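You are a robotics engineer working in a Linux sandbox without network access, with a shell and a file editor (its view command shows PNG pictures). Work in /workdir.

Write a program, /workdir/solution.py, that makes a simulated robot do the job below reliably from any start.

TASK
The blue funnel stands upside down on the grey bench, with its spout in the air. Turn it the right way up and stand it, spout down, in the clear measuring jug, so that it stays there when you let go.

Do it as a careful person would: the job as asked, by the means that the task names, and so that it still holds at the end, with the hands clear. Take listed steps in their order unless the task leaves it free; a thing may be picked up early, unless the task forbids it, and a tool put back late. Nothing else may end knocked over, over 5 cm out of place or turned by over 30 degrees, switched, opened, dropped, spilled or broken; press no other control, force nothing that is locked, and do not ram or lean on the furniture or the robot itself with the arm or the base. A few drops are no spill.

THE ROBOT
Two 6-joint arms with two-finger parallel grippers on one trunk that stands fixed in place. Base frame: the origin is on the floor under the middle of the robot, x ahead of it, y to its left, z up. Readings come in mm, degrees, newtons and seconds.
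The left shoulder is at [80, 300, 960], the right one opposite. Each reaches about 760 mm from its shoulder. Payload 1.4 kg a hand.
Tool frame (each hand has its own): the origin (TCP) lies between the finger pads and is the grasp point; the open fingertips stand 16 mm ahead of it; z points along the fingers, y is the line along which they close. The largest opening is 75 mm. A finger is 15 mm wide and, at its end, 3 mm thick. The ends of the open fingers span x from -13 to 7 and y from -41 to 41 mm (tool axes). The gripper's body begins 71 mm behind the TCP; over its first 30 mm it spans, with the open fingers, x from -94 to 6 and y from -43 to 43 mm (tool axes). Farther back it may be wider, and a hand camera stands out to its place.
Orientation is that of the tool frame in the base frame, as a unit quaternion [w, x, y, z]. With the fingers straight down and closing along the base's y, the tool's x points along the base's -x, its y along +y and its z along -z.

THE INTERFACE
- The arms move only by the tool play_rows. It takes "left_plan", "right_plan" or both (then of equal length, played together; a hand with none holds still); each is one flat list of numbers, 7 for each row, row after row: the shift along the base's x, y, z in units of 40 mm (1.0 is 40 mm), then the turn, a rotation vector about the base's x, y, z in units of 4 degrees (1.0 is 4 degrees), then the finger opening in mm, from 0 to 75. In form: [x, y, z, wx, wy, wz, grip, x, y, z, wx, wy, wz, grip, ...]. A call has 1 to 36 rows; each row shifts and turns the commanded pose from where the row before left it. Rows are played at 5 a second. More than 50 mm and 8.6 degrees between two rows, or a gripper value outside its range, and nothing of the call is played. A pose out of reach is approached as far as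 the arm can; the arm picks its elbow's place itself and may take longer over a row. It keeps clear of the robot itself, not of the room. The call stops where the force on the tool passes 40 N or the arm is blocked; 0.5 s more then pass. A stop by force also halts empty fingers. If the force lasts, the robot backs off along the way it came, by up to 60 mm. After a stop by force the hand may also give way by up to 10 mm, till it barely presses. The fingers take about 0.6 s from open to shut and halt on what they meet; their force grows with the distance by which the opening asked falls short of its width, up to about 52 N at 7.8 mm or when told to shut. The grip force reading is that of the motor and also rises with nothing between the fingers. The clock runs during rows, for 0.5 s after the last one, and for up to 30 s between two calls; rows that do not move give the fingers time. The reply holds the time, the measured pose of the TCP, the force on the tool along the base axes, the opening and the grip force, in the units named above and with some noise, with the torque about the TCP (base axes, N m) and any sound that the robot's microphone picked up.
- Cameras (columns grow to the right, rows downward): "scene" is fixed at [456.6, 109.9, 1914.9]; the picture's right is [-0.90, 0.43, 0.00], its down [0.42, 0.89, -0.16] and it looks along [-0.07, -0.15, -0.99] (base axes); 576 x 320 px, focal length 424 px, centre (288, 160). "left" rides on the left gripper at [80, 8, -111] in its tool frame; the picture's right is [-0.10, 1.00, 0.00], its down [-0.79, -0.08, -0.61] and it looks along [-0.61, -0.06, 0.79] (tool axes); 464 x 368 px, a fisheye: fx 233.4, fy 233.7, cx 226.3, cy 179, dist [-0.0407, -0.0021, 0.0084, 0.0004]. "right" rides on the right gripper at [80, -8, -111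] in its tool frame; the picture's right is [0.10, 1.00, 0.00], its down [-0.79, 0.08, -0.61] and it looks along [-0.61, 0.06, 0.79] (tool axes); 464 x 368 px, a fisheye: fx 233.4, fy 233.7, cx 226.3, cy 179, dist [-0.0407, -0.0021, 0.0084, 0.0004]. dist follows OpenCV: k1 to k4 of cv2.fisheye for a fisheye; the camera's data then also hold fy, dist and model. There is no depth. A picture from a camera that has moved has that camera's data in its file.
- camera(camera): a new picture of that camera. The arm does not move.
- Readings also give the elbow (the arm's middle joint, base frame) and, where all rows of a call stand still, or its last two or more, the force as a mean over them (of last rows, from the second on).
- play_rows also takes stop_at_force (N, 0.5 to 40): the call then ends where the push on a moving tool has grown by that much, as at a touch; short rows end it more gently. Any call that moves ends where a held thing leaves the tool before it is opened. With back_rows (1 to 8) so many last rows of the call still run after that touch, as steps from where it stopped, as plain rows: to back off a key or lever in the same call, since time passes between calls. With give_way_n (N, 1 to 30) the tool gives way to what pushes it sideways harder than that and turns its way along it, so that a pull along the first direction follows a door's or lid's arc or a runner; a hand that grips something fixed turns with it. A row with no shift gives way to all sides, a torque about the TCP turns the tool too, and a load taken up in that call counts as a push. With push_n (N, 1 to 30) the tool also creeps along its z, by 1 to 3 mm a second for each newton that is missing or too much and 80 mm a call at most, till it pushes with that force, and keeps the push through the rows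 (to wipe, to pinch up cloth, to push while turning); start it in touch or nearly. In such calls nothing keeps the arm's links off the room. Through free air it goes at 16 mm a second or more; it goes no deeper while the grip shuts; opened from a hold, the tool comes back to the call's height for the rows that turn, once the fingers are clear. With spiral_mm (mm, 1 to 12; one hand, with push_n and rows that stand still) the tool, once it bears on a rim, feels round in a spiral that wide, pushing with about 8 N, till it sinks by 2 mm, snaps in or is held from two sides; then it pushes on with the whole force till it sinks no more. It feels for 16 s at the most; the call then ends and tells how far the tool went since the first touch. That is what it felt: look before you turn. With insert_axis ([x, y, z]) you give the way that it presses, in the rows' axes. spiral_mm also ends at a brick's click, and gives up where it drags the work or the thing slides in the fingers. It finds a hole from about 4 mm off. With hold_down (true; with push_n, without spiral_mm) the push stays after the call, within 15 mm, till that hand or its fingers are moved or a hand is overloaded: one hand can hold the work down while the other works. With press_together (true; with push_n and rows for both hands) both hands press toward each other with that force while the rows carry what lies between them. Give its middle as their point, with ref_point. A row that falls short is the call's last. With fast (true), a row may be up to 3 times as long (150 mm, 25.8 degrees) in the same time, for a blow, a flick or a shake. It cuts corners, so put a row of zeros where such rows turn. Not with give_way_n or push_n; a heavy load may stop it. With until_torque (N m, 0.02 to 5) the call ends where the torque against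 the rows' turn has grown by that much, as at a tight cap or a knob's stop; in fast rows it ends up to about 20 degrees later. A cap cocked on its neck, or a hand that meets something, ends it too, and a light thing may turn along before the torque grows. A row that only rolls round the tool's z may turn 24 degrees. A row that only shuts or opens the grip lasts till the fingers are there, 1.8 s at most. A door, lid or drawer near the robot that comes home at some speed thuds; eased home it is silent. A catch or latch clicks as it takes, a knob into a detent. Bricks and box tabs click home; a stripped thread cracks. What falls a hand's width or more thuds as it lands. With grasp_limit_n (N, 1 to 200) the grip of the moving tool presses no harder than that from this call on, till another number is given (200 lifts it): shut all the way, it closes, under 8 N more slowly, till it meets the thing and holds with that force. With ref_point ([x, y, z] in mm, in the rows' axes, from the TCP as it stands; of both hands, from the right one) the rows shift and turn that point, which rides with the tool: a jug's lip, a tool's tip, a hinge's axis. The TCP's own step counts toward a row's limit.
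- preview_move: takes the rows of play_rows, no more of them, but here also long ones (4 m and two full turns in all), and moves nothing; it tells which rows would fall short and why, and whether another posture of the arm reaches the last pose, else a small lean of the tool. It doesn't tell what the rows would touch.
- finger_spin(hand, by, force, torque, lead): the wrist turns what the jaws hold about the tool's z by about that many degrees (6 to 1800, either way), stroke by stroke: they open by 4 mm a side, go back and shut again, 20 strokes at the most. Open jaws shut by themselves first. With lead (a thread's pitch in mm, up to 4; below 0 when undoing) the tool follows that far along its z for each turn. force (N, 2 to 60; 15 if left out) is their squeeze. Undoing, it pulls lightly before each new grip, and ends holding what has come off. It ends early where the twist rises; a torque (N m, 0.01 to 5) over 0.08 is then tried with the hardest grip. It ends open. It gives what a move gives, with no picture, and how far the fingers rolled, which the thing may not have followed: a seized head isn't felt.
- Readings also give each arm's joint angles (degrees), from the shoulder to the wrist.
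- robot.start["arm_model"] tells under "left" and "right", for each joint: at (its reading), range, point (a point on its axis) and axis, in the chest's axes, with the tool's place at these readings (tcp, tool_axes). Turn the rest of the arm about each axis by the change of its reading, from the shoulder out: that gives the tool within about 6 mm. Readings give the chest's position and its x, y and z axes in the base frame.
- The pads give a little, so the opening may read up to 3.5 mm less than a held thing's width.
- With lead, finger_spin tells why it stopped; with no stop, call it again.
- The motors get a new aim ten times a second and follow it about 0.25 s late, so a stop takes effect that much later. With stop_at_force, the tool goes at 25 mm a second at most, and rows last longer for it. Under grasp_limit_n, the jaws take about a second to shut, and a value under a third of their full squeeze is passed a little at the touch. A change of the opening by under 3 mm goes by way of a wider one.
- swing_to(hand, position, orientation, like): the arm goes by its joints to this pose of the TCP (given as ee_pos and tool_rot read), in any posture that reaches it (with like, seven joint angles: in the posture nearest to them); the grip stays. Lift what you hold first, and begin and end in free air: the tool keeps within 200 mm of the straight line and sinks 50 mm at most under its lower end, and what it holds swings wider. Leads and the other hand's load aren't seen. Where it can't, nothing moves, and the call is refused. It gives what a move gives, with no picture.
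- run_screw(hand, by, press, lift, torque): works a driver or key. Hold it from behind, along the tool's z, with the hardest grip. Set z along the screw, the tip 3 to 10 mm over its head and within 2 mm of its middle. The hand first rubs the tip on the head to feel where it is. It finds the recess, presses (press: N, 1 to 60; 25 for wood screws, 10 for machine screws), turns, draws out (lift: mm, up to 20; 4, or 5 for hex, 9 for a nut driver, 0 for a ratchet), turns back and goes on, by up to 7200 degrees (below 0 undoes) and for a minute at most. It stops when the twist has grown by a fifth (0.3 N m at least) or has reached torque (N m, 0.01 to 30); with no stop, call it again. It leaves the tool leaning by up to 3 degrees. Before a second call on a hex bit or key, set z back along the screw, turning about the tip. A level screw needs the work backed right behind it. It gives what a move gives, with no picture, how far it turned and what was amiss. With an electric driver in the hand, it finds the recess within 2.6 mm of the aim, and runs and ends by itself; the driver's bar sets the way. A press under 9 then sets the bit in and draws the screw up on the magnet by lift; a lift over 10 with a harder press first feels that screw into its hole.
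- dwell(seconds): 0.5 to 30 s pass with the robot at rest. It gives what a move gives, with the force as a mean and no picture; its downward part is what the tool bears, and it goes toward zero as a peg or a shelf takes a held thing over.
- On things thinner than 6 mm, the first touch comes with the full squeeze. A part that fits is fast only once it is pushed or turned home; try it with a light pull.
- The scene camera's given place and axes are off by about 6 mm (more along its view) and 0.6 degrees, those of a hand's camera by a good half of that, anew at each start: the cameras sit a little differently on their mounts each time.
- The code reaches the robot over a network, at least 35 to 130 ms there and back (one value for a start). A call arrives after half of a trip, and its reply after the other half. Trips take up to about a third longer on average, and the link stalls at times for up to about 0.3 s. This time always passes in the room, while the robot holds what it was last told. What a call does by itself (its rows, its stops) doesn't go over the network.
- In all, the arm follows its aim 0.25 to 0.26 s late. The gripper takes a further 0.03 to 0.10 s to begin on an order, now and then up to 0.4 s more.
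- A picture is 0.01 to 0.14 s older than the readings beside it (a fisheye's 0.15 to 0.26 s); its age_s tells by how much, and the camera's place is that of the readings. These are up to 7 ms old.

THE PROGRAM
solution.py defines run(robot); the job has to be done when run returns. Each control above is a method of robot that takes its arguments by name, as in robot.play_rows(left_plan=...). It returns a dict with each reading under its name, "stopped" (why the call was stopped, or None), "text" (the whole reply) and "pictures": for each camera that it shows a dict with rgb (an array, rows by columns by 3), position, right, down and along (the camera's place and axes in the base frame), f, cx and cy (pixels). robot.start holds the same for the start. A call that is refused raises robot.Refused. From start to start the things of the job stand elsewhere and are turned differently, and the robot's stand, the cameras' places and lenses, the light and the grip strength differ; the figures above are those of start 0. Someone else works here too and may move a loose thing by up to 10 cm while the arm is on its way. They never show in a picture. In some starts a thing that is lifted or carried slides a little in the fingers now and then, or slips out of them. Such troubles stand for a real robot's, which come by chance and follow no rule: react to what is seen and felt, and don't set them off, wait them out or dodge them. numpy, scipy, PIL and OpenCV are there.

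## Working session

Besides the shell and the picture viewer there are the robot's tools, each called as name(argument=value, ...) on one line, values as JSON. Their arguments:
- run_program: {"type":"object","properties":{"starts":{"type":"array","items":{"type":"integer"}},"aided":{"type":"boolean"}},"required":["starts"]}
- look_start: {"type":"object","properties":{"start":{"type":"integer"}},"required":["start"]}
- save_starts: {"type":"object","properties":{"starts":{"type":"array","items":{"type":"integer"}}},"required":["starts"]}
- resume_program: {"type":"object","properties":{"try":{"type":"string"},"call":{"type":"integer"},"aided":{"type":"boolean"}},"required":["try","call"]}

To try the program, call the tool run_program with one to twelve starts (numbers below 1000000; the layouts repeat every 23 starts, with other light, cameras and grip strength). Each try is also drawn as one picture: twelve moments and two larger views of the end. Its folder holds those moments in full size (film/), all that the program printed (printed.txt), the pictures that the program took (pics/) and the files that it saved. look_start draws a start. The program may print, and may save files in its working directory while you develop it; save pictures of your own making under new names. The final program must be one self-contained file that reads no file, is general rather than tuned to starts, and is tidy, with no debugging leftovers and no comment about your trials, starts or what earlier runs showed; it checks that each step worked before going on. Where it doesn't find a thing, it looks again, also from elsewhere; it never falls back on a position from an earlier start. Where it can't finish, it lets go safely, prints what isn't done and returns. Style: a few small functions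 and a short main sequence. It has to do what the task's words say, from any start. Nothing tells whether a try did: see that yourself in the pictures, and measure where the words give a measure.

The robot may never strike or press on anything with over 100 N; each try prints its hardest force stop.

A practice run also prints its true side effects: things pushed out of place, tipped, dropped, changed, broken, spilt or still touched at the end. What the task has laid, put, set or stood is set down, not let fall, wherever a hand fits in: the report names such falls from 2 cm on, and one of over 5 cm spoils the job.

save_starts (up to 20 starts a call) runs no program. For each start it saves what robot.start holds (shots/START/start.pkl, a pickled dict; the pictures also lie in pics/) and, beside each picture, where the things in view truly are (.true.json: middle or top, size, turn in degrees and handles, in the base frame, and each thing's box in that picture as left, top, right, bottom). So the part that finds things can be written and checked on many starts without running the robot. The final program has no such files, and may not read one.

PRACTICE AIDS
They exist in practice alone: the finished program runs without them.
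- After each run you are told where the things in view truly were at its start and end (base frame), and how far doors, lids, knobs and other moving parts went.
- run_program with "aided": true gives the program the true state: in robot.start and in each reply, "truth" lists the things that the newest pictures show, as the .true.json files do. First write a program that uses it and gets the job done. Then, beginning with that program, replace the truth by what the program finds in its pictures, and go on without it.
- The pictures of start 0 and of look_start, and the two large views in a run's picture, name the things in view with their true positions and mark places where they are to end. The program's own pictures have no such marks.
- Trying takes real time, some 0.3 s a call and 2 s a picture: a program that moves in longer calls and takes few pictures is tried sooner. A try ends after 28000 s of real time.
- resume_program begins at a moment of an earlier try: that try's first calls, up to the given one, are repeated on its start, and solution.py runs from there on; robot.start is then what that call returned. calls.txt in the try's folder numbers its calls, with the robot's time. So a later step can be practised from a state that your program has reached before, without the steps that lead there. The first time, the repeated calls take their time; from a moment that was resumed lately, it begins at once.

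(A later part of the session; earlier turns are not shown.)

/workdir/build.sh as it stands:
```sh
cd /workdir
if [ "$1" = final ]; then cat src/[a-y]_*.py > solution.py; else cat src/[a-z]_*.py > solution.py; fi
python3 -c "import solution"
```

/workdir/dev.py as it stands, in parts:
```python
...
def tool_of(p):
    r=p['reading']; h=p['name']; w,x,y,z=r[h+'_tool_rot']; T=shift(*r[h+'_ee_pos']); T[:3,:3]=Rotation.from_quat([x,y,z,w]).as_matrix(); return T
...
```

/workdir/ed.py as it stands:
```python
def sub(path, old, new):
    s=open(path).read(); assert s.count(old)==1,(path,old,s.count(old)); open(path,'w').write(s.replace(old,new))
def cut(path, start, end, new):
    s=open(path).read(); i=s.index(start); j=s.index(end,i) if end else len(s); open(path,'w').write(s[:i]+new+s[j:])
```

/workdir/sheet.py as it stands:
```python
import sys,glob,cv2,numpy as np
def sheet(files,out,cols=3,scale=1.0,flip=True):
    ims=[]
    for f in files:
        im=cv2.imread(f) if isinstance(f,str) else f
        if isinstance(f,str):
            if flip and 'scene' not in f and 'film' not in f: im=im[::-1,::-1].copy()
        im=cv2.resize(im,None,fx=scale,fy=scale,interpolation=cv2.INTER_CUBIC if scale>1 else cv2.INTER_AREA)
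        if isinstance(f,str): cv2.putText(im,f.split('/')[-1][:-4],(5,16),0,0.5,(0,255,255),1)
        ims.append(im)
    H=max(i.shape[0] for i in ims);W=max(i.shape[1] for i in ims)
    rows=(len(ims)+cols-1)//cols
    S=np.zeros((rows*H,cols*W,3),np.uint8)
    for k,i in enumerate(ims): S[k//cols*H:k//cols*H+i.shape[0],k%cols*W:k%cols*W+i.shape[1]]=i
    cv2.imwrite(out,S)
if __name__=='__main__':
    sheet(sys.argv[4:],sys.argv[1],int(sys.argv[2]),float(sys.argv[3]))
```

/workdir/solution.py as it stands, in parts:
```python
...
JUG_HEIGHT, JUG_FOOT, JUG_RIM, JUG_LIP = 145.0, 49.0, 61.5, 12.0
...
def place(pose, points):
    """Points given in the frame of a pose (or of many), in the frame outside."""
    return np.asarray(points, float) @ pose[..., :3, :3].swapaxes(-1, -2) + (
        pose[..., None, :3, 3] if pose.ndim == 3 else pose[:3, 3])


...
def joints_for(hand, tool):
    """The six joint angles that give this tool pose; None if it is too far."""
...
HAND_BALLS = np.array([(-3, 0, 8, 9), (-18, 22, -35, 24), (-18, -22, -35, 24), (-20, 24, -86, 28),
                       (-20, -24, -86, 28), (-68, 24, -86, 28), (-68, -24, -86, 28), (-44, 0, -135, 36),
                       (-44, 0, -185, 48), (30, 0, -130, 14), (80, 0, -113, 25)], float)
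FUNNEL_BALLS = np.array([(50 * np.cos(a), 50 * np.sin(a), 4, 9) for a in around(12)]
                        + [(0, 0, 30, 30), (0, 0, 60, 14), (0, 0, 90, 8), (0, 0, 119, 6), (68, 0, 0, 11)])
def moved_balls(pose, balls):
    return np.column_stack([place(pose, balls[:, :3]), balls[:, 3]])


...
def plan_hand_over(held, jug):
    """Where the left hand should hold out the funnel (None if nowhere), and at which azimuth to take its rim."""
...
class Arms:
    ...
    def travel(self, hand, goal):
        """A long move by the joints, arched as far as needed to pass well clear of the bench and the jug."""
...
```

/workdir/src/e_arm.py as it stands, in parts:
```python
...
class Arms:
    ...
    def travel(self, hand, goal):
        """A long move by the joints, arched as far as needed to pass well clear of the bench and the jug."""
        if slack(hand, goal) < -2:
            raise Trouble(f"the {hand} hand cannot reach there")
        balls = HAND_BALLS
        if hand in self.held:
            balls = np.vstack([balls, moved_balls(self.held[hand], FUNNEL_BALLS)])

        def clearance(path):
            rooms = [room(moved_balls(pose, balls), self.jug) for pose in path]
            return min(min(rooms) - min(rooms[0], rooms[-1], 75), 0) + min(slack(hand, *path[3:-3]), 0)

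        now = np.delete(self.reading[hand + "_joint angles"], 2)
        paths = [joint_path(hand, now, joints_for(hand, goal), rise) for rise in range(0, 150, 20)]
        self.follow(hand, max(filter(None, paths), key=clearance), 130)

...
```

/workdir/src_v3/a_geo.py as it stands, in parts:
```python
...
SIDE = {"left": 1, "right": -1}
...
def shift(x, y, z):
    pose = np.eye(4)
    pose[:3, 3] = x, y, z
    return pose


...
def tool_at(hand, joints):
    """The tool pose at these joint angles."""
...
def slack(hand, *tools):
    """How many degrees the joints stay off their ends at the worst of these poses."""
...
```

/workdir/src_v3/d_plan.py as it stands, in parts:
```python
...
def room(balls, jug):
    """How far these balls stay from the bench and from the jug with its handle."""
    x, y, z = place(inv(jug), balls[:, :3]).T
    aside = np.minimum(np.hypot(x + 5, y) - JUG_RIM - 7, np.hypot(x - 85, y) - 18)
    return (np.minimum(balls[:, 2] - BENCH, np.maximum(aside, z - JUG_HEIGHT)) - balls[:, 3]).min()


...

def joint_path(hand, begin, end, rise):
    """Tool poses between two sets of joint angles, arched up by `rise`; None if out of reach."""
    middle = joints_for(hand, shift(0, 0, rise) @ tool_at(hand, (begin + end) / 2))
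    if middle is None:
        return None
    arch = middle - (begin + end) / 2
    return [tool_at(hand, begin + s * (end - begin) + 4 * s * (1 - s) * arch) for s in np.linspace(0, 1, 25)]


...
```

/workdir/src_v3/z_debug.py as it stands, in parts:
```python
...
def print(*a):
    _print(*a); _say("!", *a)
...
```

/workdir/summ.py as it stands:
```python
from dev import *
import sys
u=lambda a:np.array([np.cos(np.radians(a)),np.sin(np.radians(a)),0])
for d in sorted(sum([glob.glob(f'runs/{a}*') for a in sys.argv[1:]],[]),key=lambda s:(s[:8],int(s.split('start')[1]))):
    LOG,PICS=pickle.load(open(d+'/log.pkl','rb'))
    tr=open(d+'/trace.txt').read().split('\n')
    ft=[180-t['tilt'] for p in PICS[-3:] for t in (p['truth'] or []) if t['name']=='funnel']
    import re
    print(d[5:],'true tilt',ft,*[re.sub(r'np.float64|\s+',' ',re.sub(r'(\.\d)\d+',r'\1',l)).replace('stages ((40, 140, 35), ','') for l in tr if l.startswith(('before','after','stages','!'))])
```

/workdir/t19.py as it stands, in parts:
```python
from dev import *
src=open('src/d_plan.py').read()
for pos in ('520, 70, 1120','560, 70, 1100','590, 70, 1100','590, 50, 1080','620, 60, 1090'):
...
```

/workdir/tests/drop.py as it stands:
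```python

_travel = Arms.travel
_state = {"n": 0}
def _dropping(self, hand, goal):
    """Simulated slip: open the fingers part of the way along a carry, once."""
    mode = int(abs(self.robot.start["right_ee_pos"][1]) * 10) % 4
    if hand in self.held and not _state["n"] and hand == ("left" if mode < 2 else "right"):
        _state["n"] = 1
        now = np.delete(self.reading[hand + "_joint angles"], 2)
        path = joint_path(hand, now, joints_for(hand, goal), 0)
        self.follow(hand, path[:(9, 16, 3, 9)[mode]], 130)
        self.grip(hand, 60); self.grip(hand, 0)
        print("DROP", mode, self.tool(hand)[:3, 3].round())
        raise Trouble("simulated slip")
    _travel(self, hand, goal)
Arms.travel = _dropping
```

run_program(starts=[106,103,112,113,114,115,116,117,118,119,120,121], aided=true)

```text
start 106: the program ran to its end; ended at 102 s after 60 calls; force stops 0; side effects: none; picture: runs/034_start106/film.png
truly, at the start (base frame, mm): funnel middle [466.0, 174.0, 912.0], turned 127.0 degrees; measuring jug middle [507.0, -84.0, 922.0], turned -90.0 degrees; steel coupon middle [720.0, 210.0, 851.0], turned 174.0 degrees; steel coupon middle [740.0, 90.0, 851.0], turned -175.0 degrees
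truly, at the end (base frame, mm): funnel middle [509.0, -78.0, 943.0], turned -97.0 degrees; measuring jug middle [508.0, -83.0, 922.0], turned -90.0 degrees
Done: the funnel stands in the jug.

start 103: the program ran to its end; ended at 145 s after 84 calls; force stops 0; side effects: none; picture: runs/034_start103/film.png
truly, at the start (base frame, mm): funnel middle [635.0, 116.0, 912.0], turned -103.0 degrees; measuring jug middle [615.0, -170.0, 922.0], turned -176.0 degrees; steel coupon middle [820.0, 210.0, 851.0], turned 174.0 degrees
truly, at the end (base frame, mm): funnel middle [640.0, -158.0, 943.0], turned 82.0 degrees; measuring jug middle [616.0, -170.0, 922.0], turned -176.0 degrees
truly, parts that move: safety drawer slides from 0 (shut) to 400 (open) mm: 0 at the start, 0 to 0 on the way, 0 at the end
Trouble in carry_on: the left camera does not show the funnel where it should be
Done: the funnel stands in the jug.

start 112: the program ran to its end; ended at 104 s after 57 calls; force stops 0; side effects: none; picture: runs/034_start112/film.png
truly, at the start (base frame, mm): funnel middle [522.0, 113.0, 912.0], turned 168.0 degrees; measuring jug middle [562.0, -78.0, 922.0], turned -141.0 degrees; steel coupon middle [770.0, 260.0, 851.0], turned 174.0 degrees; steel coupon middle [790.0, 140.0, 851.0], turned -175.0 degrees
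truly, at the end (base frame, mm): funnel middle [584.0, -83.0, 942.0], turned 163.0 degrees; measuring jug middle [571.0, -94.0, 922.0], turned -151.0 degrees
Done: the funnel stands in the jug.

start 113: the program ran to its end; ended at 104 s after 58 calls; force stops 0; side effects: none; picture: runs/034_start113/film.png
truly, at the start (base frame, mm): funnel middle [558.0, 64.0, 912.0], turned -138.0 degrees; measuring jug middle [555.0, -223.0, 922.0], turned 75.0 degrees; steel coupon middle [770.0, 210.0, 851.0], turned 174.0 degrees; steel coupon middle [790.0, 90.0, 851.0], turned -175.0 degrees
truly, at the end (base frame, mm): funnel middle [563.0, -228.0, 940.0], turned 98.0 degrees; measuring jug middle [555.0, -223.0, 922.0], turned 75.0 degrees
Done: the funnel stands in the jug.

start 114: the program ran to its end; ended at 97 s after 53 calls; force stops 0; side effects: none; picture: runs/034_start114/film.png
truly, at the start (base frame, mm): funnel middle [502.0, 112.0, 912.0], turned -111.0 degrees; measuring jug middle [526.0, -246.0, 922.0], turned -72.0 degrees; steel coupon middle [720.0, 210.0, 851.0], turned 174.0 degrees; safety drawer middle [708.0, 172.0, 734.0], slid to 0.0 (shut 0.0, open 400.0); steel coupon middle [740.0, 90.0, 851.0], turned -175.0 degrees
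truly, at the end (base frame, mm): funnel middle [543.0, -218.0, 941.0], turned 85.0 degrees; measuring jug middle [526.0, -246.0, 922.0], turned -72.0 degrees
truly, parts that move: safety drawer slides from 0 (shut) to 400 (open) mm: 0 at the start, 0 to 0 on the way, 0 at the end
Done: the funnel stands in the jug.

start 115: the program ran to its end; ended at 95 s after 52 calls; force stops 0; side effects: none; picture: runs/034_start115/film.png
truly, at the start (base frame, mm): funnel middle [503.0, 179.0, 912.0], turned 37.0 degrees; measuring jug middle [495.0, -115.0, 922.0], turned 105.0 degrees; steel coupon middle [720.0, 260.0, 851.0], turned 174.0 degrees; steel coupon middle [740.0, 140.0, 851.0], turned -175.0 degrees
truly, at the end (base frame, mm): funnel middle [520.0, -130.0, 941.0], turned -46.0 degrees; measuring jug middle [496.0, -115.0, 922.0], turned 106.0 degrees
Done: the funnel stands in the jug.

start 116: the program ran to its end; ended at 96 s after 52 calls; force stops 0; side effects: none; picture: runs/034_start116/film.png
truly, at the start (base frame, mm): funnel middle [477.0, 156.0, 912.0], turned -135.0 degrees; measuring jug middle [698.0, -158.0, 922.0], turned 52.0 degrees; steel coupon middle [770.0, 160.0, 851.0], turned 174.0 degrees; safety drawer middle [758.0, 122.0, 734.0], slid to 0.0 (shut 0.0, open 400.0)
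truly, at the end (base frame, mm): funnel middle [681.0, -163.0, 942.0], turned 99.0 degrees; measuring jug middle [695.0, -159.0, 922.0], turned 52.0 degrees
truly, parts that move: safety drawer slides from 0 (shut) to 400 (open) mm: 0 at the start, 0 to 0 on the way, 0 at the end
Done: the funnel stands in the jug.

start 117: the program ran to its end; ended at 104 s after 60 calls; force stops 0; side effects: none; picture: runs/034_start117/film.png
truly, at the start (base frame, mm): funnel middle [506.0, 248.0, 912.0], turned -86.0 degrees; measuring jug middle [444.0, -25.0, 922.0], turned -145.0 degrees; steel coupon middle [720.0, 260.0, 851.0], turned 174.0 degrees; steel coupon middle [740.0, 140.0, 851.0], turned -175.0 degrees
truly, at the end (base frame, mm): funnel middle [462.0, -3.0, 943.0], turned 102.0 degrees; measuring jug middle [445.0, -25.0, 922.0], turned -145.0 degrees
Done: the funnel stands in the jug.

start 118: the program ran to its end; ended at 101 s after 55 calls; force stops 0; side effects: none; picture: runs/034_start118/film.png
truly, at the start (base frame, mm): funnel middle [639.0, 123.0, 912.0], turned -143.0 degrees; measuring jug middle [633.0, -128.0, 922.0], turned -67.0 degrees; steel coupon middle [820.0, 210.0, 851.0], turned 174.0 degrees
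truly, at the end (base frame, mm): funnel middle [637.0, -101.0, 940.0], turned 116.0 degrees; measuring jug middle [634.0, -128.0, 922.0], turned -68.0 degrees
truly, parts that move: safety drawer slides from 0 (shut) to 400 (open) mm: 0 at the start, 0 to 0 on the way, 0 at the end
Done: the funnel stands in the jug.

start 119: the program ran to its end; ended at 128 s after 72 calls; force stops 0; side effects: none; picture: runs/034_start119/film.png
truly, at the start (base frame, mm): funnel middle [501.0, 182.0, 912.0], turned 86.0 degrees; measuring jug middle [513.0, -194.0, 922.0], turned -155.0 degrees; steel coupon middle [770.0, 160.0, 851.0], turned 174.0 degrees; safety drawer middle [758.0, 122.0, 734.0], slid to 0.0 (shut 0.0, open 400.0)
truly, at the end (base frame, mm): funnel middle [538.0, -196.0, 943.0], turned -69.0 degrees; measuring jug middle [513.0, -194.0, 922.0], turned -155.0 degrees
truly, parts that move: safety drawer slides from 0 (shut) to 400 (open) mm: 0 at the start, 0 to 0 on the way, 0 at the end
Trouble in carry_on: the funnel has moved
Done: the funnel stands in the jug.

start 120: the program ran to its end; ended at 100 s after 54 calls; force stops 0; side effects: none; picture: runs/034_start120/film.png
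truly, at the start (base frame, mm): funnel middle [482.0, 192.0, 912.0], turned -69.0 degrees; measuring jug middle [586.0, -126.0, 922.0], turned -153.0 degrees; steel coupon middle [770.0, 210.0, 851.0], turned 174.0 degrees; steel coupon middle [790.0, 90.0, 851.0], turned -175.0 degrees
truly, at the end (base frame, mm): funnel middle [615.0, -110.0, 943.0], turned 68.0 degrees; measuring jug middle [586.0, -126.0, 922.0], turned -153.0 degrees
Done: the funnel stands in the jug.

start 121: the program ran to its end; ended at 103 s after 62 calls; force stops 0; side effects: none; picture: runs/034_start121/film.png
truly, at the start (base frame, mm): funnel middle [444.0, 95.0, 912.0], turned -73.0 degrees; measuring jug middle [513.0, -315.0, 922.0], turned -49.0 degrees; steel coupon middle [720.0, 160.0, 851.0], turned 174.0 degrees; safety drawer middle [708.0, 122.0, 734.0], slid to 0.0 (shut 0.0, open 400.0); steel coupon middle [740.0, 40.0, 851.0], turned -175.0 degrees
truly, at the end (base frame, mm): funnel middle [505.0, -297.0, 941.0], turned 31.0 degrees; measuring jug middle [513.0, -315.0, 922.0], turned -49.0 degrees
truly, parts that move: safety drawer slides from 0 (shut) to 400 (open) mm: 0 at the start, 0 to 0 on the way, 0 at the end
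Done: the funnel stands in the jug.
```

```bash
cd /workdir && python3 summ.py 034; echo; tail -42 runs/034_start112/trace.txt | cut -c1-170; echo; grep -B12 -A10 "Trouble" runs/034_start103/trace.txt | cut -c1-170; python3 - <<'EOF'
import pickle
L,P=pickle.load(open('runs/034_start112/log.pkl','rb'))
for i,p in enumerate(P):
    print(i,p['name'],p['call'],[(t['name'][:6],t.get('middle'),t.get('turn'),t.get('tilt')) for t in p['truth'] if t['name'] in('funnel','measuring jug')])
EOF
```

```text
034_start103 true tilt [2, 5, 5] ! Trouble in carry_on: the left camera does not show the funnel where it should be !take [-0.8 -0.4 0.9] 16.2 !take [-9.6 1.6 -3.3] 7.9 before [ 8.5 -1.7 183.7] 0.5 after [ -8. 0.1 157.8] 8.0 ! Done: the funnel stands in the jug.
034_start106 true tilt [3, 1, 1] !take [ 4.7 -0. -1. ] 14.8 !take [-7.8 1.2 -1.6] 7.4 before [ 9.5 1.5 176.1] 1.1 after [ 2.3 -4.9 157. ] 3.7 ! Done: the funnel stands in the jug.
034_start112 true tilt [3, 6, 6] !take [-1.1 1.8 0.9] 16.8 !take [-2.1 1.6 -1.3] 5.9 before [ 9.6 -1.1 177. ] 0.9 after [ -3.2 2.3 150.9] 7.0 ! Done: the funnel stands in the jug.
034_start113 true tilt [3, 11, 11] !take [-1.2 2.5 -2.8] 16.8 !take [-11.4 -3.7 -2. ] 6.2 before [ 10.8 0.4 177.7] 0.5 after [ 1.6 1.4 147.4] 13.4 ! Done: the funnel stands in the jug.
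034_start114 true tilt [2, 19, 19] !take [1.4 2. 0.6] 16.3 !take [-2.9 3.5 -2.7] 8.5 before [ 10. 1.1 180.8] 0.5 after [ -3. 0.1 151.3] 17.1 ! Done: the funnel stands in the jug.
034_start115 true tilt [3, 12, 12] !take [ 0.6 -0.1 0. ] 16.2 !take [-7.1 0.7 -4.6] 8.1 before [ 9.3 0.3 181.8] 0.5 after [ -0.6 1.6 153.3] 12.0 ! Done: the funnel stands in the jug.
034_start116 true tilt [7, 2, 2] !take [ 1. -2.5 -0.3] 14.1 !take [-12.6 1.5 -2.8] 7.4 before [ -1.1 -0.4 189.2] 8.9 after [ -3.5 0.3 153.6] 0.5 ! Done: the funnel stands in the jug.
034_start117 true tilt [2, 5, 5] !take [1.2 2. 0.4] 14.5 !take [-3.4 0.8 -2.6] 5.8 before [ 9.8 -0.3 177.5] 0.3 after [ -2.7 1.8 156.4] 5.9 ! Done: the funnel stands in the jug.
034_start118 true tilt [4, 11, 11] !take [-5.1 -0.5 4.4] 16.3 !take [-9.5 2. -1.6] 7.1 before [ 2.3 -1.3 187. ] 5.6 after [ 1. -0.5 154.2] 11.1 ! Done: the funnel stands in the jug.
034_start119 true tilt [2, 5, 5] ! Trouble in carry_on: the funnel has moved !take [ 0.2 -0.2 1.4] 14.5 !take [-4. 5.1 -4.6] 6.5 before [ 9.7 -0.4 177.4] 0.4 after [ -2.6 2.8 151.3] 7.2 ! Done: the funnel stands in the jug.
034_start120 true tilt [2, 9, 9] !take [-0.2 0.1 0.4] 16.6 !take [ 1.5 1.5 -1.4] 7.6 before [ 7.2 -2.3 178.8] 2.6 after [ -1.8 4.3 153.8] 8.4 ! Done: the funnel stands in the jug.
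034_start121 true tilt [3, 5, 5] !take [-1.1 0.7 1.5] 16.2 !take [-6.8 1.9 -3.7] 7.6 before [ 8.6 -1. 181.9] 0.2 after [ -1. 1.2 157.1] 3.1 ! Done: the funnel stands in the jug.

   see_funnel pic 11 [ 579.6   58.9 1099. ] [  6.  97. -23.] d [-1.5 -1.2  3.1] [-3.5  0.  -0.7] q 67 66 66 66 67 65 66 67
!take [-2.1  1.6 -1.3] 5.9
34 t58 left 5 [ 587.7  153.1 1073.7] q [-2 43 60 38 25 95] F [-2  0  0] o 74.5 0.1
35 t61 left 9 [ 563.6  213.5 1105.8] q [-10  44  50  62  21  80] F [-5 -2 -2] o 74.5 0.0
36 t67 left 28 [ 273.4  391.6 1089.7] q [-29 -19  96  76  76 -25] F [0 1 1] o 74.5 0.1
37 camera right pic 12
   see_funnel pic 12 [ 577.3   49.6 1100.4] [ 20.  93. -32.] d [-2.5 -9.8  2.2] [-5.2 -1.4 -8.5] q 73
38 t72 right 21 [ 501.9 -103.  1120.4] q [ 30  -2 107   9  91 -84] F [3 2 2] o 4.5 52.3
39 camera right pic 13
   see_funnel pic 13 [ 538.5  -85.1 1159.1] [ 61.  30. -73.] d [ 1.   2.  -0.5] [ 2.2 -1.5  1.3] q 82
   fit_jug pic 13 [579.7 -82.7 849.3] [  3.  -2. 100.] d [  4.6 -13.6  -0.7] [ 1.3  2.1 -5.9] q [48. 42.] 0.2s
40 t74 right 5 [ 507.3 -122.1 1143.4] q [ 27  -2 100  17  92 -82] F [-3 -2 -3] o 4.5 52.3
41 camera right pic 14
   see_funnel pic 14 [ 546.1 -106.7 1181.3] [ 61.  28. -75.] d [0.1 0.1 0.2] [-0.1  0.1 -0. ] q 79
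   fit_jug pic 14 [579.5 -82.4 849.7] [  4.  -2. 100.] d [-0.2  0.3  0.4] [-0.4  0.1 -2. ] q [60. 43.] 0.2s
42 t78 right 14 [ 519.6 -132.8 1093.5] q [ 21   6  93  30  78 -90] F [-4 -1 -3] o 4.5 52.6
43 t79 right 4 [ 521.  -131.3 1091.7] q [ 21   6  92  30  77 -91] F [-4 -1 -3] o 4.5 52.1
44 camera right pic 15
   see_funnel pic 15 [ 564.2 -104.1 1118.7] [ 38.  30. -87.] d [ 1.2  1.4 -0.3] [ 0.8 -0.2  0.3] q 77
   fit_jug pic 15 [579.9 -86.5 852.3] [  3.  -1. 100.] d [ 0.5 -4.1  2.6] [-0.6 -0.6  2.4] q [61. 34.] 0.2s
45 t83 right 15 [ 528.3 -123.8 1049.5] q [ 23  20  73  52  82 -93] F [-5 -2 -3] o 4.5 51.8
46 t85 right 4 [ 530.1 -124.2 1047.5] q [ 23  22  71  54  82 -93] F [-6 -4 -4] o 4.5 52.2
47 camera right pic 16
   see_funnel pic 16 [ 577.8  -93.2 1058.1] [ 14.  12. -98.] d [-0.2  0.2  0.9] [0.3 0.5 0.1] q 83
   fit_jug pic 16 [581.8 -86.8 849.9] [  3.  -0. 100.] d [ 1.9 -0.3 -2.4] [-0.3 -0.   1.5] q [37. 24.] 0.2s
48 t88 right 11 [ 545.5 -113.5 1028.1] q [ 24  40  42  76  85 -93] F [-5 -2 -3] o 4.5 52.0
49 t89 right 4 [ 545.5 -113.8 1027. ] q [ 24  40  42  76  86 -92] F [ 1 -1  1] o 4.5 52.5
50 camera right pic 17
   see_funnel pic 17 [ 594.1  -84.1 1027.6] [  -2.   -1. -100.] d [-0.1 -1.5  1.7] [-0.6  0.   0. ] q 86
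   fit_jug pic 17 [581.6 -87.3 850.8] [  2.  -1. 100.] d [-0.2 -0.5  1. ] [ 0.2 -0.2 -2.4] q [31. 22.] 0.2s
before [  9.6  -1.1 177. ] 0.9318780906781596
51 t92 right 9 [ 541.8 -116.4 1040.3] q [ 24  41  37  80  86 -93] F [-4 -2 -2] o 50.0 0.1
52 t94 right 9 [ 517.  -128.8 1065.3] q [ 24  37  38  85  86 -93] F [ 0  0 -1] o 50.0 0.0
53 camera right pic 18
   see_funnel pic 18 [ 588.6  -88.6 1001.6] [  9.   6. -99.] d [ 3.8 -0.5 -3.2] [ 3.1 -6.3 -0.1] q 85
54 t101 right 27 [ 269.2 -392.6 1098.3] q [-28 -19  94  78  77 -26] F [ 2 -1  3] o 50.0 0.2
after [ -3.2   2.3 150.9] 7.024798750730834
55 t102 right 0 [ 269.2 -392.6 1098.2] q [-28 -19  94  78  77 -26] F [ 2 -1  2] o 50.0 0.1
56 t104 right 5 [ 269.1 -393.  1098.2] q [-28 -19  94  78  77 -26] F [0 0 0] o 74.9 0.1
57 camera scene pic 19
   fit_funnel pic 19 [606.4 -93.  966.1] [   3.    4. -100.] d [ 21.5  -5.  -38.7] [ 1.7 -3.1 -0.3] q 99.0 0.1s
! Done: the funnel stands in the jug.

8 t18 left 4 [588.1 137.1 992.7] q [18 28 79 23 94  4] F [-1  1  1] o 75.0 0.1
9 t19 left 4 [590.6 136.3 989.6] q [18 28 79 22 94  4] F [-3  1  1] o 75.0 0.0
10 t20 left 4 [590.  136.8 985.8] q [18 29 79 22 94  4] F [-4  2 -1] o 75.0 0.0
11 camera left pic 3
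   fit_funnel pic 3 [637.9 125.1 849.2] [  1.   1. 100.] d [0. 0. 0.] [0. 0. 0.] q 0.0 0.0s
   fit_funnel pic 3 [641.7 157.5 851.7] [ -1. -16.  99.] d [0. 0. 0.] [0. 0. 0.] q 0.0 0.0s
   fit_funnel pic 3 [627.7  94.1 852.2] [ 6. 17. 98.] d [0. 0. 0.] [0. 0. 0.] q 0.0 0.0s
   fit_funnel pic 3 [670.8 117.9 866.6] [-25.   6.  97.] d [0. 0. 0.] [0. 0. 0.] q 0.0 0.0s
   fit_funnel pic 3 [601.7 133.1 841.1] [26. -5. 96.] d [0. 0. 0.] [0. 0. 0.] q 0.0 0.0s
   fit_funnel pic 3 [635.3 106.3 851.3] [ 3. 21. 98.] d [0. 0. 0.] [0. 0. 0.] q 0.0 0.0s
   fit_funnel pic 3 [643.5 143.2 851. ] [ -5. -18.  98.] d [0. 0. 0.] [0. 0. 0.] q 0.0 0.0s
   fit_funnel pic 3 [646.1 198.1 850. ] [  1.   1. 100.] d [ 8.3 73.   0.8] [0. 0. 0.] q 0.0 0.0s
! Trouble in carry_on: the left camera does not show the funnel where it should be
12 t22 right 0 [ 271.2 -390.5 1090. ] q [-28 -20  97  76  76 -25] F [ 2 -1  2] o 75.0 0.1
13 t24 left 9 [ 542.3  148.3 1022.4] q [18 18 86 27 94  4] F [ 5 -1  2] o 75.0 0.1
14 t29 left 21 [ 268.7  391.8 1093.7] q [-29 -20  96  77  77 -25] F [3 0 2] o 75.0 0.2
15 camera scene pic 4
   find_funnel pic 4 [619.7 222.  850. ] [ -0.  -0. 100.] q 97.0 1.1s
16 camera scene pic 5
   find_jug pic 5 [ 628.8 -163.9  850. ] [  0.   0. 100.] q 87.0 0.3s
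17 t35 left 17 [ 501.3  237.8 1035.7] q [ 8 20 70 58 89  0] F [-4  1 -2] o 75.0 0.0
18 camera left pic 6
   see_funnel pic 6 [616.5 218.5 848.3] [  0.   1. 100.] d [-3.2 -3.6 -1.7] [-0.4  0.1  0. ] q 97
0 scene 3 [('funnel', None, None, 0), ('measur', None, None, 0)]
1 scene 4 [('funnel', None, None, 0), ('measur', None, None, 0)]
2 left 6 [('funnel', None, None, 0), ('measur', None, None, 0)]
3 left 10 [('funnel', None, None, 0), ('measur', None, None, 0)]
4 left 13 [('funnel', None, None, 0), ('measur', None, None, 0)]
5 left 16 [('funnel', None, None, 0), ('measur', None, None, 0)]
6 left 18 [('funnel', None, None, 0), ('measur', None, None, 0)]
7 left 20 [('funnel', None, None, 103), ('measur', None, None, 0)]
8 right 22 [('funnel', None, None, 103), ('measur', None, None, 0)]
9 right 24 [('funnel', None, None, 103), ('measur', None, None, 0)]
10 right 28 [('funnel', None, None, 103), ('measur', None, None, 0)]
11 right 33 [('funnel', None, None, 106), ('measur', None, None, 0)]
12 right 37 [('funnel', None, None, 111), ('measur', None, None, 0)]
13 right 39 [('funnel', None, None, 138), ('measur', None, None, 0)]
14 right 41 [('funnel', None, None, 139), ('measur', None, None, 0)]
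15 right 44 [('funnel', None, None, 152), ('measur', None, None, 0)]
16 right 47 [('funnel', None, None, 170), ('measur', None, None, 0)]
17 right 50 [('funnel', None, None, 177), ('measur', None, None, 0)]
18 right 53 [('funnel', None, None, 174), ('measur', None, None, 0)]
19 scene 57 [('funnel', None, None, 174), ('measur', None, None, 0)]
```

```bash
cd /workdir && python3 - <<'EOF'
import pickle
L,P=pickle.load(open('runs/034_start112/log.pkl','rb'))
print([t for t in P[0]['truth'] if t['name']=='measuring jug'])
for i,p in enumerate(P):
    for t in p['truth']:
        if t['name']=='measuring jug': print(i,p['name'],p['call'],{k:v for k,v in t.items() if k not in('name','size','box','handles','boxes')})
EOF
sed -n 1,45p runs/034_start112/trace.txt | cut -c1-130
```

```text
[{'name': 'measuring jug', 'centre': [562.0, -78.0, 922.0], 'size': [173.0, 120.0, 145.0], 'yaw': -141.0, 'tilt': 0, 'foot_top_z': [850.0, 995.0], 'handles': [[499.0, -129.0, 930.0]]}]
0 scene 3 {'centre': [562.0, -78.0, 922.0], 'yaw': -141.0, 'tilt': 0, 'foot_top_z': [850.0, 995.0]}
1 scene 4 {'centre': [562.0, -78.0, 922.0], 'yaw': -141.0, 'tilt': 0, 'foot_top_z': [850.0, 995.0]}
2 left 6 {'centre': [562.0, -78.0, 922.0], 'yaw': -141.0, 'tilt': 0, 'foot_top_z': [850.0, 995.0]}
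3 left 10 {'centre': [562.0, -78.0, 922.0], 'yaw': -141.0, 'tilt': 0, 'foot_top_z': [850.0, 995.0]}
4 left 13 {'centre': [562.0, -78.0, 922.0], 'yaw': -141.0, 'tilt': 0, 'foot_top_z': [850.0, 995.0]}
5 left 16 {'centre': [562.0, -78.0, 922.0], 'yaw': -141.0, 'tilt': 0, 'foot_top_z': [850.0, 995.0]}
6 left 18 {'centre': [562.0, -78.0, 922.0], 'yaw': -141.0, 'tilt': 0, 'foot_top_z': [850.0, 995.0]}
7 left 20 {'centre': [571.0, -95.0, 922.0], 'yaw': -151.0, 'tilt': 0, 'foot_top_z': [850.0, 995.0]}
8 right 22 {'centre': [571.0, -95.0, 922.0], 'yaw': -151.0, 'tilt': 0, 'foot_top_z': [850.0, 995.0]}
9 right 24 {'centre': [571.0, -95.0, 922.0], 'yaw': -151.0, 'tilt': 0, 'foot_top_z': [850.0, 995.0]}
10 right 28 {'centre': [571.0, -95.0, 922.0], 'yaw': -151.0, 'tilt': 0, 'foot_top_z': [850.0, 995.0]}
11 right 33 {'centre': [571.0, -95.0, 922.0], 'yaw': -151.0, 'tilt': 0, 'foot_top_z': [850.0, 995.0]}
12 right 37 {'centre': [571.0, -95.0, 922.0], 'yaw': -151.0, 'tilt': 0, 'foot_top_z': [850.0, 995.0]}
13 right 39 {'centre': [571.0, -95.0, 922.0], 'yaw': -151.0, 'tilt': 0, 'foot_top_z': [850.0, 995.0]}
14 right 41 {'centre': [571.0, -95.0, 922.0], 'yaw': -151.0, 'tilt': 0, 'foot_top_z': [850.0, 995.0]}
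15 right 44 {'centre': [571.0, -95.0, 922.0], 'yaw': -151.0, 'tilt': 0, 'foot_top_z': [850.0, 995.0]}
16 right 47 {'centre': [571.0, -95.0, 922.0], 'yaw': -151.0, 'tilt': 0, 'foot_top_z': [850.0, 995.0]}
17 right 50 {'centre': [571.0, -95.0, 922.0], 'yaw': -151.0, 'tilt': 0, 'foot_top_z': [850.0, 995.0]}
18 right 53 {'centre': [571.0, -94.0, 922.0], 'yaw': -151.0, 'tilt': 0, 'foot_top_z': [850.0, 995.0]}
19 scene 57 {'centre': [571.0, -94.0, 922.0], 'yaw': -151.0, 'tilt': 0, 'foot_top_z': [850.0, 995.0]}
1 t4 left 15 [ 272.5  391.8 1087.8] q [-29 -19  97  76  76 -25] F [ 1  0 -1] o 74.9 0.1
2 t7 right 15 [ 272.2 -391.7 1090.2] q [-29 -20  97  76  76 -25] F [2 0 1] o 74.9 0.1
3 camera scene pic 0
   find_funnel pic 0 [538.  110.2 850. ] [  0.   0. 100.] q 98.0 1.9s
4 camera scene pic 1
   find_jug pic 1 [575.2 -69.1 850. ] [  0.   0. 100.] q 98.0 0.3s
5 t14 left 18 [ 426.9  151.6 1037.4] q [22  8 85 54 90  0] F [-3  2 -2] o 74.9 0.1
6 camera left pic 2
   see_funnel pic 2 [552.6  66.4 841.3] [  3.  -2. 100.] d [ 14.5 -43.8  -8.6] [1.1 1.6 0. ] q 93
7 t16 left 8 [ 510.2   81.8 1001.5] q [27 26 74 43 95  5] F [-4  3 -1] o 74.9 0.1
8 t18 left 5 [518.8  76.5 990.9] q [27 28 74 40 95  5] F [-1  1  1] o 74.9 0.1
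9 t19 left 4 [519.   76.9 987.6] q [27 28 73 40 95  5] F [-4  2  0] o 74.9 0.1
10 camera left pic 3
   see_funnel pic 3 [553.9  70.8 847.4] [  3.  -3. 100.] d [1.4 4.5 6. ] [ 0.4  0.2 -0. ] q 90
11 t21 left 6 [534.8  73.3 963.2] q [27 34 70 40 95  5] F [-6  2 -1] o 74.9 0.0
12 t23 left 4 [539.9  73.9 965.9] q [26 34 69 39 95  5] F [-4  2  0] o 74.9 0.0
13 camera left pic 4
   see_funnel pic 4 [554.4  72.  849. ] [  4.  -3. 100.] d [0.5 1.1 1.7] [0.  0.3 0. ] q 88
14 t25 left 7 [557.   70.1 943.3] q [26 39 66 38 94  4] F [-6  2  0] o 39.9 0.1
15 t27 left 5 [558.5  69.5 944.3] q [26 39 66 38 94  4] F [-3  2  0] o 16.8 52.4
16 camera left pic 5
   see_funnel pic 5 [556.4  73.8 849.4] [  4.  -3. 100.] d [0.8 1.6 0. ] [0.3 0.7 0. ] q 81
!take [-1.1  1.8  0.9] 16.8
17 t29 left 8 [560.   68.6 992.5] q [26 40 52 49 94  4] F [-6  3 -3] o 16.8 52.4
18 camera left pic 6
   see_funnel pic 6 [558.3  72.5 897.6] [  5.  -3. 100.] d [ 0.1 -0.3  0. ] [0.  0.3 0. ] q 78
19 t36 left 29 [ 588.   152.1 1072.7] q [-2 43 60 39 25 95] F [5 1 0] o 16.8 51.8
20 camera left pic 7
   see_funnel pic 7 [ 582.    58.9 1094.1] [  8.  96. -25.] d [ 1.5 -0.9  0.5] [-0.2 -0.  -0.1] q 86
21 t42 right 25 [ 454.6   -5.  1138.8] q [33  2 94 12 77 -5] F [-2 -3 -1] o 74.9 0.1
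22 camera right pic 8
   see_funnel pic 8 [ 582.7   62.7 1093. ] [  4.  98. -19.] d [ 0.8  3.8 -1.1] [3.5 0.3 2.2] q 80
23 t44 right 7 [ 487.2   25.4 1128.3] q [32 13 84 12 73  0] F [-2 -1 -1] o 74.9 0.0
24 camera right pic 9
   see_funnel pic 9 [ 583.3   57.8 1093.4] [  4.  98. -19.] d [ 0.6 -4.9  0.5] [-0.1 -0.  -0.2] q 77
25 t46 right 6 [ 509.9   42.3 1117. ] q [32 19 78 12 73  0] F [-4 -2 -1] o 74.9 0.0
26 t47 right 4 [ 511.6   45.7 1119.3] q [33 20 77 12 74  1] F [-4 -4 -3] o 74.9 0.1
27 t48 right 4 [ 511.6   45.8 1119. ] q [33 20 77 12 74  1] F [-3 -2 -2] o 74.9 0.0
28 camera right pic 10
   see_funnel pic 10 [ 580.8   58.6 1093.6] [  4.  98. -19.] d [-2.5  0.8  0.2] [0.1 0.1 0.3] q 75
29 t51 right 7 [ 523.7   65.6 1106.4] q [34 25 72 12 75  1] F [-4 -3 -2] o 39.9 0.0
30 t52 right 4 [ 526.7   68.1 1111.2] q [34 26 71 12 75  1] F [-6 -4 -4] o 39.9 0.1
31 t53 right 4 [ 526.9   67.7 1111.2] q [34 26 71 12 74  1] F [-1  0 -1] o 39.9 0.0
32 t55 right 5 [ 526.4   68.5 1112. ] q [34 26 71 12 74  2] F [-1 -1  0] o 5.9 52.0
33 camera right pic 11
```

```bash
cd /workdir && cat > t21.py <<'EOF'
import glob,pickle,numpy as np,sys
from solution import *
import solution as S
from dev import tool_of
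np.set_printoptions(precision=0,suppress=True,linewidth=200)
class Fake(Arms):
    def __init__(s,tool,held,jug):
        s.t=tool; s.held={'left':held}; s.jug=jug
    def tool(s,h): return s.t
    @property
    def reading(s): return {'left_joint angles':np.insert(joints_for('left',s.t),2,0)}
    def follow(s,h,path,speed): s.path=path; s.t=path[-1]
def rooms(a):
    balls=np.vstack([HAND_BALLS,moved_balls(a.held['left'],FUNNEL_BALLS)])
    out=[]
    for p in a.path:
        b=moved_balls(p,balls); x,y,z=place(inv(a.jug),b[:,:3]).T
        aside=np.minimum(np.hypot(x+5,y)-JUG_RIM-7,np.hypot(x-85,y)-18)
        out.append((np.maximum(aside,z-JUG_HEIGHT)-b[:,3]).min())
    return np.array(out)
if __name__=='__main__':
  for d in sorted(sum([glob.glob(f'runs/{a}*') for a in sys.argv[1:]],[])):
    LOG,PICS=pickle.load(open(d+'/log.pkl','rb'))
    jug=None
    for l in LOG:
        p=PICS[l['pic']]
        if l['fn']=='find_jug': jug=l['out'][0]
        if l['fn']=='fit_funnel' and p['name']=='left' and 885<l['out'][0][2,3]<935 and p['reading']['left_opening']<25 and l['out'][1]>.3:
            tool=tool_of(p['reading'],'left'); f=l['out'][0]; held=inv(tool)@f
            goal,_=plan_hand_over(held,jug)
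            if goal is None: continue
            a=Fake(tool,held,jug); a.travel('left',goal@inv(held)); r=rooms(a)
            print(d[5:],'dist',round(norm((f-jug)[:2,3])),'start',round(r[0]),'min',round(r.min()),'at',r.argmin(),'end',round(r[-1]))
EOF
grep -n "def tool_of" -A6 dev.py; python3 t21.py 030 033 034
```

```text
23:def tool_of(p):
24-    r=p['reading']; h=p['name']; w,x,y,z=r[h+'_tool_rot']; T=shift(*r[h+'_ee_pos']); T[:3,:3]=Rotation.from_quat([x,y,z,w]).as_matrix(); return T
25-def runs(*a):
26-    for d in sorted(sum([glob.glob(f'/workdir/runs/{x}*') for x in a],[]),key=lambda s:(s.split('_start')[0],int(s.split('start')[1]))):
27-        yield d.split('/')[-1],*pickle.load(open(d+'/log.pkl','rb'))Traceback (most recent call last):
  File "/workdir/t21.py", line 29, in <module>
    tool=tool_of(p['reading'],'left'); f=l['out'][0]; held=inv(tool)@f
TypeError: tool_of() takes 1 positional argument but 2 were given
```

```bash
cd /workdir && sed -i "s/tool_of(p\['reading'\],'left')/tool_of(p)/" t21.py && python3 t21.py 030 033 034 | sort -k3 -n | head -30
```

```text
034_start112 dist 143 start 14 min -23 at 7 end 52
033_start106 dist 219 start 87 min 43 at 5 end 51
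034_start106 dist 222 start 90 min 45 at 5 end 56
033_start104 dist 227 start 96 min 65 at 10 end 124
030_start12 dist 237 start 87 min 54 at 13 end 128
033_start104 dist 246 start 117 min 72 at 12 end 125
034_start118 dist 247 start 116 min 66 at 14 end 91
033_start108 dist 249 start 122 min 66 at 13 end 121
030_start3 dist 259 start 129 min 74 at 14 end 101
033_start105 dist 261 start 107 min 90 at 4 end 208
034_start119 dist 280 start 150 min 121 at 8 end 173
034_start117 dist 284 start 136 min 33 at 16 end 54
033_start103 dist 292 start 146 min 102 at 13 end 146
034_start115 dist 296 start 139 min 60 at 13 end 94
033_start111 dist 297 start 167 min 116 at 11 end 183
030_start0 dist 299 start 145 min 73 at 13 end 106
034_start113 dist 312 start 154 min 118 at 12 end 186
030_start15 dist 315 start 179 min 93 at 13 end 127
033_start107 dist 315 start 186 min 86 at 13 end 132
033_start102 dist 321 start 180 min 70 at 16 end 72
034_start114 dist 335 start 188 min 129 at 11 end 203
034_start120 dist 340 start 192 min 67 at 16 end 95
030_start17 dist 356 start 219 min 123 at 16 end 140
033_start109 dist 368 start 234 min 131 at 17 end 150
030_start11 dist 377 start 233 min 131 at 16 end 153
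033_start100 dist 384 start 257 min 137 at 17 end 152
034_start103 dist 384 start 239 min 127 at 17 end 146
034_start116 dist 386 start 261 min 151 at 18 end 166
030_start4 dist 409 start 279 min 159 at 17 end 172
034_start121 dist 415 start 264 min 209 at 11 end 290
```

```bash
cd /workdir && python3 - <<'EOF'
from ed import sub
sub('src/d_plan.py','''def joint_path(hand, begin, end, rise):
    """Tool poses between two sets of joint angles, arched up by `rise`; None if out of reach."""
    middle = joints_for(hand, shift(0, 0, rise) @ tool_at(hand, (begin + end) / 2))
''','''def joint_path(hand, begin, end, out, up):
    """Tool poses between two sets of joint angles, arched to the hand's own side and up; None if out of reach."""
    middle = joints_for(hand, shift(0, out * SIDE[hand], up) @ tool_at(hand, (begin + end) / 2))
''')
sub('src/e_arm.py','''            rooms = [room(moved_balls(pose, balls), self.jug) for pose in path]
            return min(min(rooms) - min(rooms[0], rooms[-1], 75), 0) + min(slack(hand, *path[3:-3]), 0)
''','''            rooms = np.array([room(moved_balls(pose, balls), self.jug) for pose in path])
            ramp = 5 * np.arange(len(path))
            wanted = np.minimum(rooms[0] + ramp, rooms[-1] + ramp[::-1]).clip(max=75)
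            return (rooms - wanted).clip(max=0).min() + 3 * min(slack(hand, *path[3:-3]), 0)
''')
sub('src/e_arm.py','''        now = np.delete(self.reading[hand + "_joint angles"], 2)
        paths = [joint_path(hand, now, joints_for(hand, goal), rise) for rise in range(0, 150, 20)]
''','''        ends = np.delete(self.reading[hand + "_joint angles"], 2), joints_for(hand, goal)
        paths = [joint_path(hand, *ends, *arch) for arch in product((0, 50, 100), range(0, 150, 20))]
''')
EOF
sed -i 's/joint_path(hand, now, joints_for(hand, goal), 0)/joint_path(hand, now, joints_for(hand, goal), 0, 0)/' tests/drop.py
sh build.sh && sed -i "s/'end',round(r\[-1\]))/'end',round(r[-1]),'mid',a.path[12][:3,3],'slack',round(slack('left',*a.path[3:-3])))/" t21.py && time python3 t21.py 030 033 034 | sort -k3 -n | head -30
```

```text
034_start112 dist 143 start 14 min 14 at 0 end 52 mid [ 572.  178. 1030.] slack 28
033_start106 dist 219 start 87 min 51 at 24 end 51 mid [ 554.  230. 1169.] slack 42
034_start106 dist 222 start 90 min 56 at 24 end 56 mid [ 556.  230. 1148.] slack 44
033_start104 dist 227 start 96 min 96 at 0 end 124 mid [ 581.  144. 1075.] slack 15
030_start12 dist 237 start 87 min 87 at 0 end 128 mid [ 549.  118. 1092.] slack 24
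033_start104 dist 246 start 117 min 117 at 0 end 125 mid [ 578.  156. 1075.] slack 21
034_start118 dist 247 start 116 min 91 at 24 end 91 mid [ 616.  184. 1081.] slack 13
033_start108 dist 249 start 122 min 116 at 14 end 121 mid [ 546.  163. 1076.] slack 34
030_start3 dist 259 start 129 min 101 at 24 end 101 mid [ 628.  185. 1068.] slack -1
033_start105 dist 261 start 107 min 90 at 4 end 208 mid [ 548.   54. 1086.] slack 41
034_start119 dist 280 start 150 min 121 at 8 end 173 mid [ 602.   92. 1113.] slack 40
034_start117 dist 284 start 136 min 54 at 24 end 54 mid [ 560.  284. 1069.] slack 29
033_start103 dist 292 start 146 min 102 at 13 end 146 mid [ 612.  132. 1080.] slack 13
034_start115 dist 296 start 139 min 94 at 24 end 94 mid [ 542.  185. 1098.] slack 31
033_start111 dist 297 start 167 min 116 at 11 end 183 mid [ 543.  105. 1076.] slack 36
030_start0 dist 299 start 145 min 80 at 10 end 106 mid [ 545.  136. 1136.] slack 12
034_start113 dist 312 start 154 min 118 at 12 end 186 mid [ 572.   93. 1075.] slack 22
030_start15 dist 315 start 179 min 93 at 13 end 127 mid [ 564.  145. 1075.] slack 33
033_start107 dist 315 start 186 min 86 at 13 end 132 mid [ 537.  141. 1080.] slack 35
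033_start102 dist 321 start 180 min 72 at 24 end 72 mid [ 576.  229. 1075.] slack 30
034_start114 dist 335 start 188 min 129 at 11 end 203 mid [ 548.  110. 1074.] slack 34
034_start120 dist 340 start 192 min 77 at 12 end 95 mid [ 538.  152. 1108.] slack 27
030_start17 dist 356 start 219 min 122 at 16 end 140 mid [ 541.  157. 1074.] slack 37
033_start109 dist 368 start 234 min 131 at 17 end 150 mid [ 540.  157. 1074.] slack 38
030_start11 dist 377 start 233 min 130 at 17 end 153 mid [ 609.  161. 1069.] slack 10
033_start100 dist 384 start 257 min 137 at 17 end 152 mid [ 629.  154. 1104.] slack 38
034_start103 dist 384 start 239 min 127 at 17 end 146 mid [ 604.  168. 1072.] slack 8
034_start116 dist 386 start 261 min 151 at 18 end 166 mid [ 542.  129. 1067.] slack 38
030_start4 dist 409 start 279 min 159 at 17 end 172 mid [ 568.  162. 1085.] slack 29
034_start121 dist 415 start 264 min 209 at 11 end 290 mid [ 514.   94. 1079.] slack 38
real	0m5.266s
user	0m5.226s
sys	0m0.175s
```

```bash
cd /workdir && python3 - <<'EOF'
from ed import sub
sub('src/e_arm.py','''rooms[-1] + ramp[::-1]).clip(max=75)''','''rooms[-1] + ramp[::-1]).clip(max=80) - 5''')
EOF
sh build.sh && python3 t21.py 030 033 034 | sort -k3 -n | head -12; head -12 runs/034_start112/calls.txt | cut -c1-100
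```

```text
034_start112 dist 143 start 14 min 14 at 0 end 52 mid [ 572.  178. 1070.] slack 8
033_start106 dist 219 start 87 min 51 at 24 end 51 mid [ 554.  230. 1089.] slack 42
034_start106 dist 222 start 90 min 56 at 24 end 56 mid [ 556.  230. 1108.] slack 44
033_start104 dist 227 start 96 min 96 at 0 end 124 mid [ 581.  144. 1075.] slack 15
030_start12 dist 237 start 87 min 87 at 0 end 128 mid [ 549.  118. 1072.] slack 32
033_start104 dist 246 start 117 min 117 at 0 end 125 mid [ 578.  156. 1075.] slack 21
034_start118 dist 247 start 116 min 91 at 24 end 91 mid [ 616.  184. 1061.] slack 19
033_start108 dist 249 start 122 min 116 at 14 end 121 mid [ 546.  163. 1076.] slack 34
030_start3 dist 259 start 129 min 101 at 24 end 101 mid [ 628.  185. 1068.] slack -1
033_start105 dist 261 start 107 min 90 at 4 end 208 mid [ 548.   54. 1066.] slack 41
034_start119 dist 280 start 150 min 121 at 8 end 173 mid [ 602.   92. 1093.] slack 40
034_start117 dist 284 start 136 min 54 at 24 end 54 mid [ 560.  234. 1109.] slack 18
1 3.6 s play_rows
2 7.2 s play_rows
3 7.3 s camera
4 9.4 s camera
5 14.0 s play_rows
6 14.1 s camera
7 16.4 s play_rows
8 18.0 s play_rows
9 19.4 s play_rows
10 19.5 s camera
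11 21.3 s play_rows
12 22.7 s play_rows
```

resume_program(try="034_start112", call=7, aided=true)

```text
start 112: the program ran to its end; ended at 116 s after 54 calls; force stops 0; side effects: none; picture: runs/035_start112/film.png
truly, at the start (base frame, mm): funnel middle [522.0, 113.0, 912.0], turned 168.0 degrees; measuring jug middle [562.0, -78.0, 922.0], turned -141.0 degrees; steel coupon middle [770.0, 260.0, 851.0], turned 174.0 degrees; steel coupon middle [790.0, 140.0, 851.0], turned -175.0 degrees
truly, at the end (base frame, mm): funnel middle [571.0, -65.0, 942.0], turned 153.0 degrees; measuring jug middle [562.0, -78.0, 922.0], turned -141.0 degrees
Done: the funnel stands in the jug.
```

```bash
cd /workdir && grep "find_" runs/035_start112/trace.txt; python3 summ.py 035
```

```text
   find_funnel pic 0 [564.8  61.9 850. ] [  0.   0. 100.] q 98.0 1.8s
   find_jug pic 1 [575.1 -69.1 850. ] [  0.   0. 100.] q 98.0 0.3s
035_start112 true tilt [2, 3, 3] !take [-4.7 1.2 3.6] 16.4 !take [-3.3 1.7 -5. ] 5.9 before [ 9.6 1.4 183.7] 0.3 after [ -1.5 1.8 154.1] 3.8 ! Done: the funnel stands in the jug.
```

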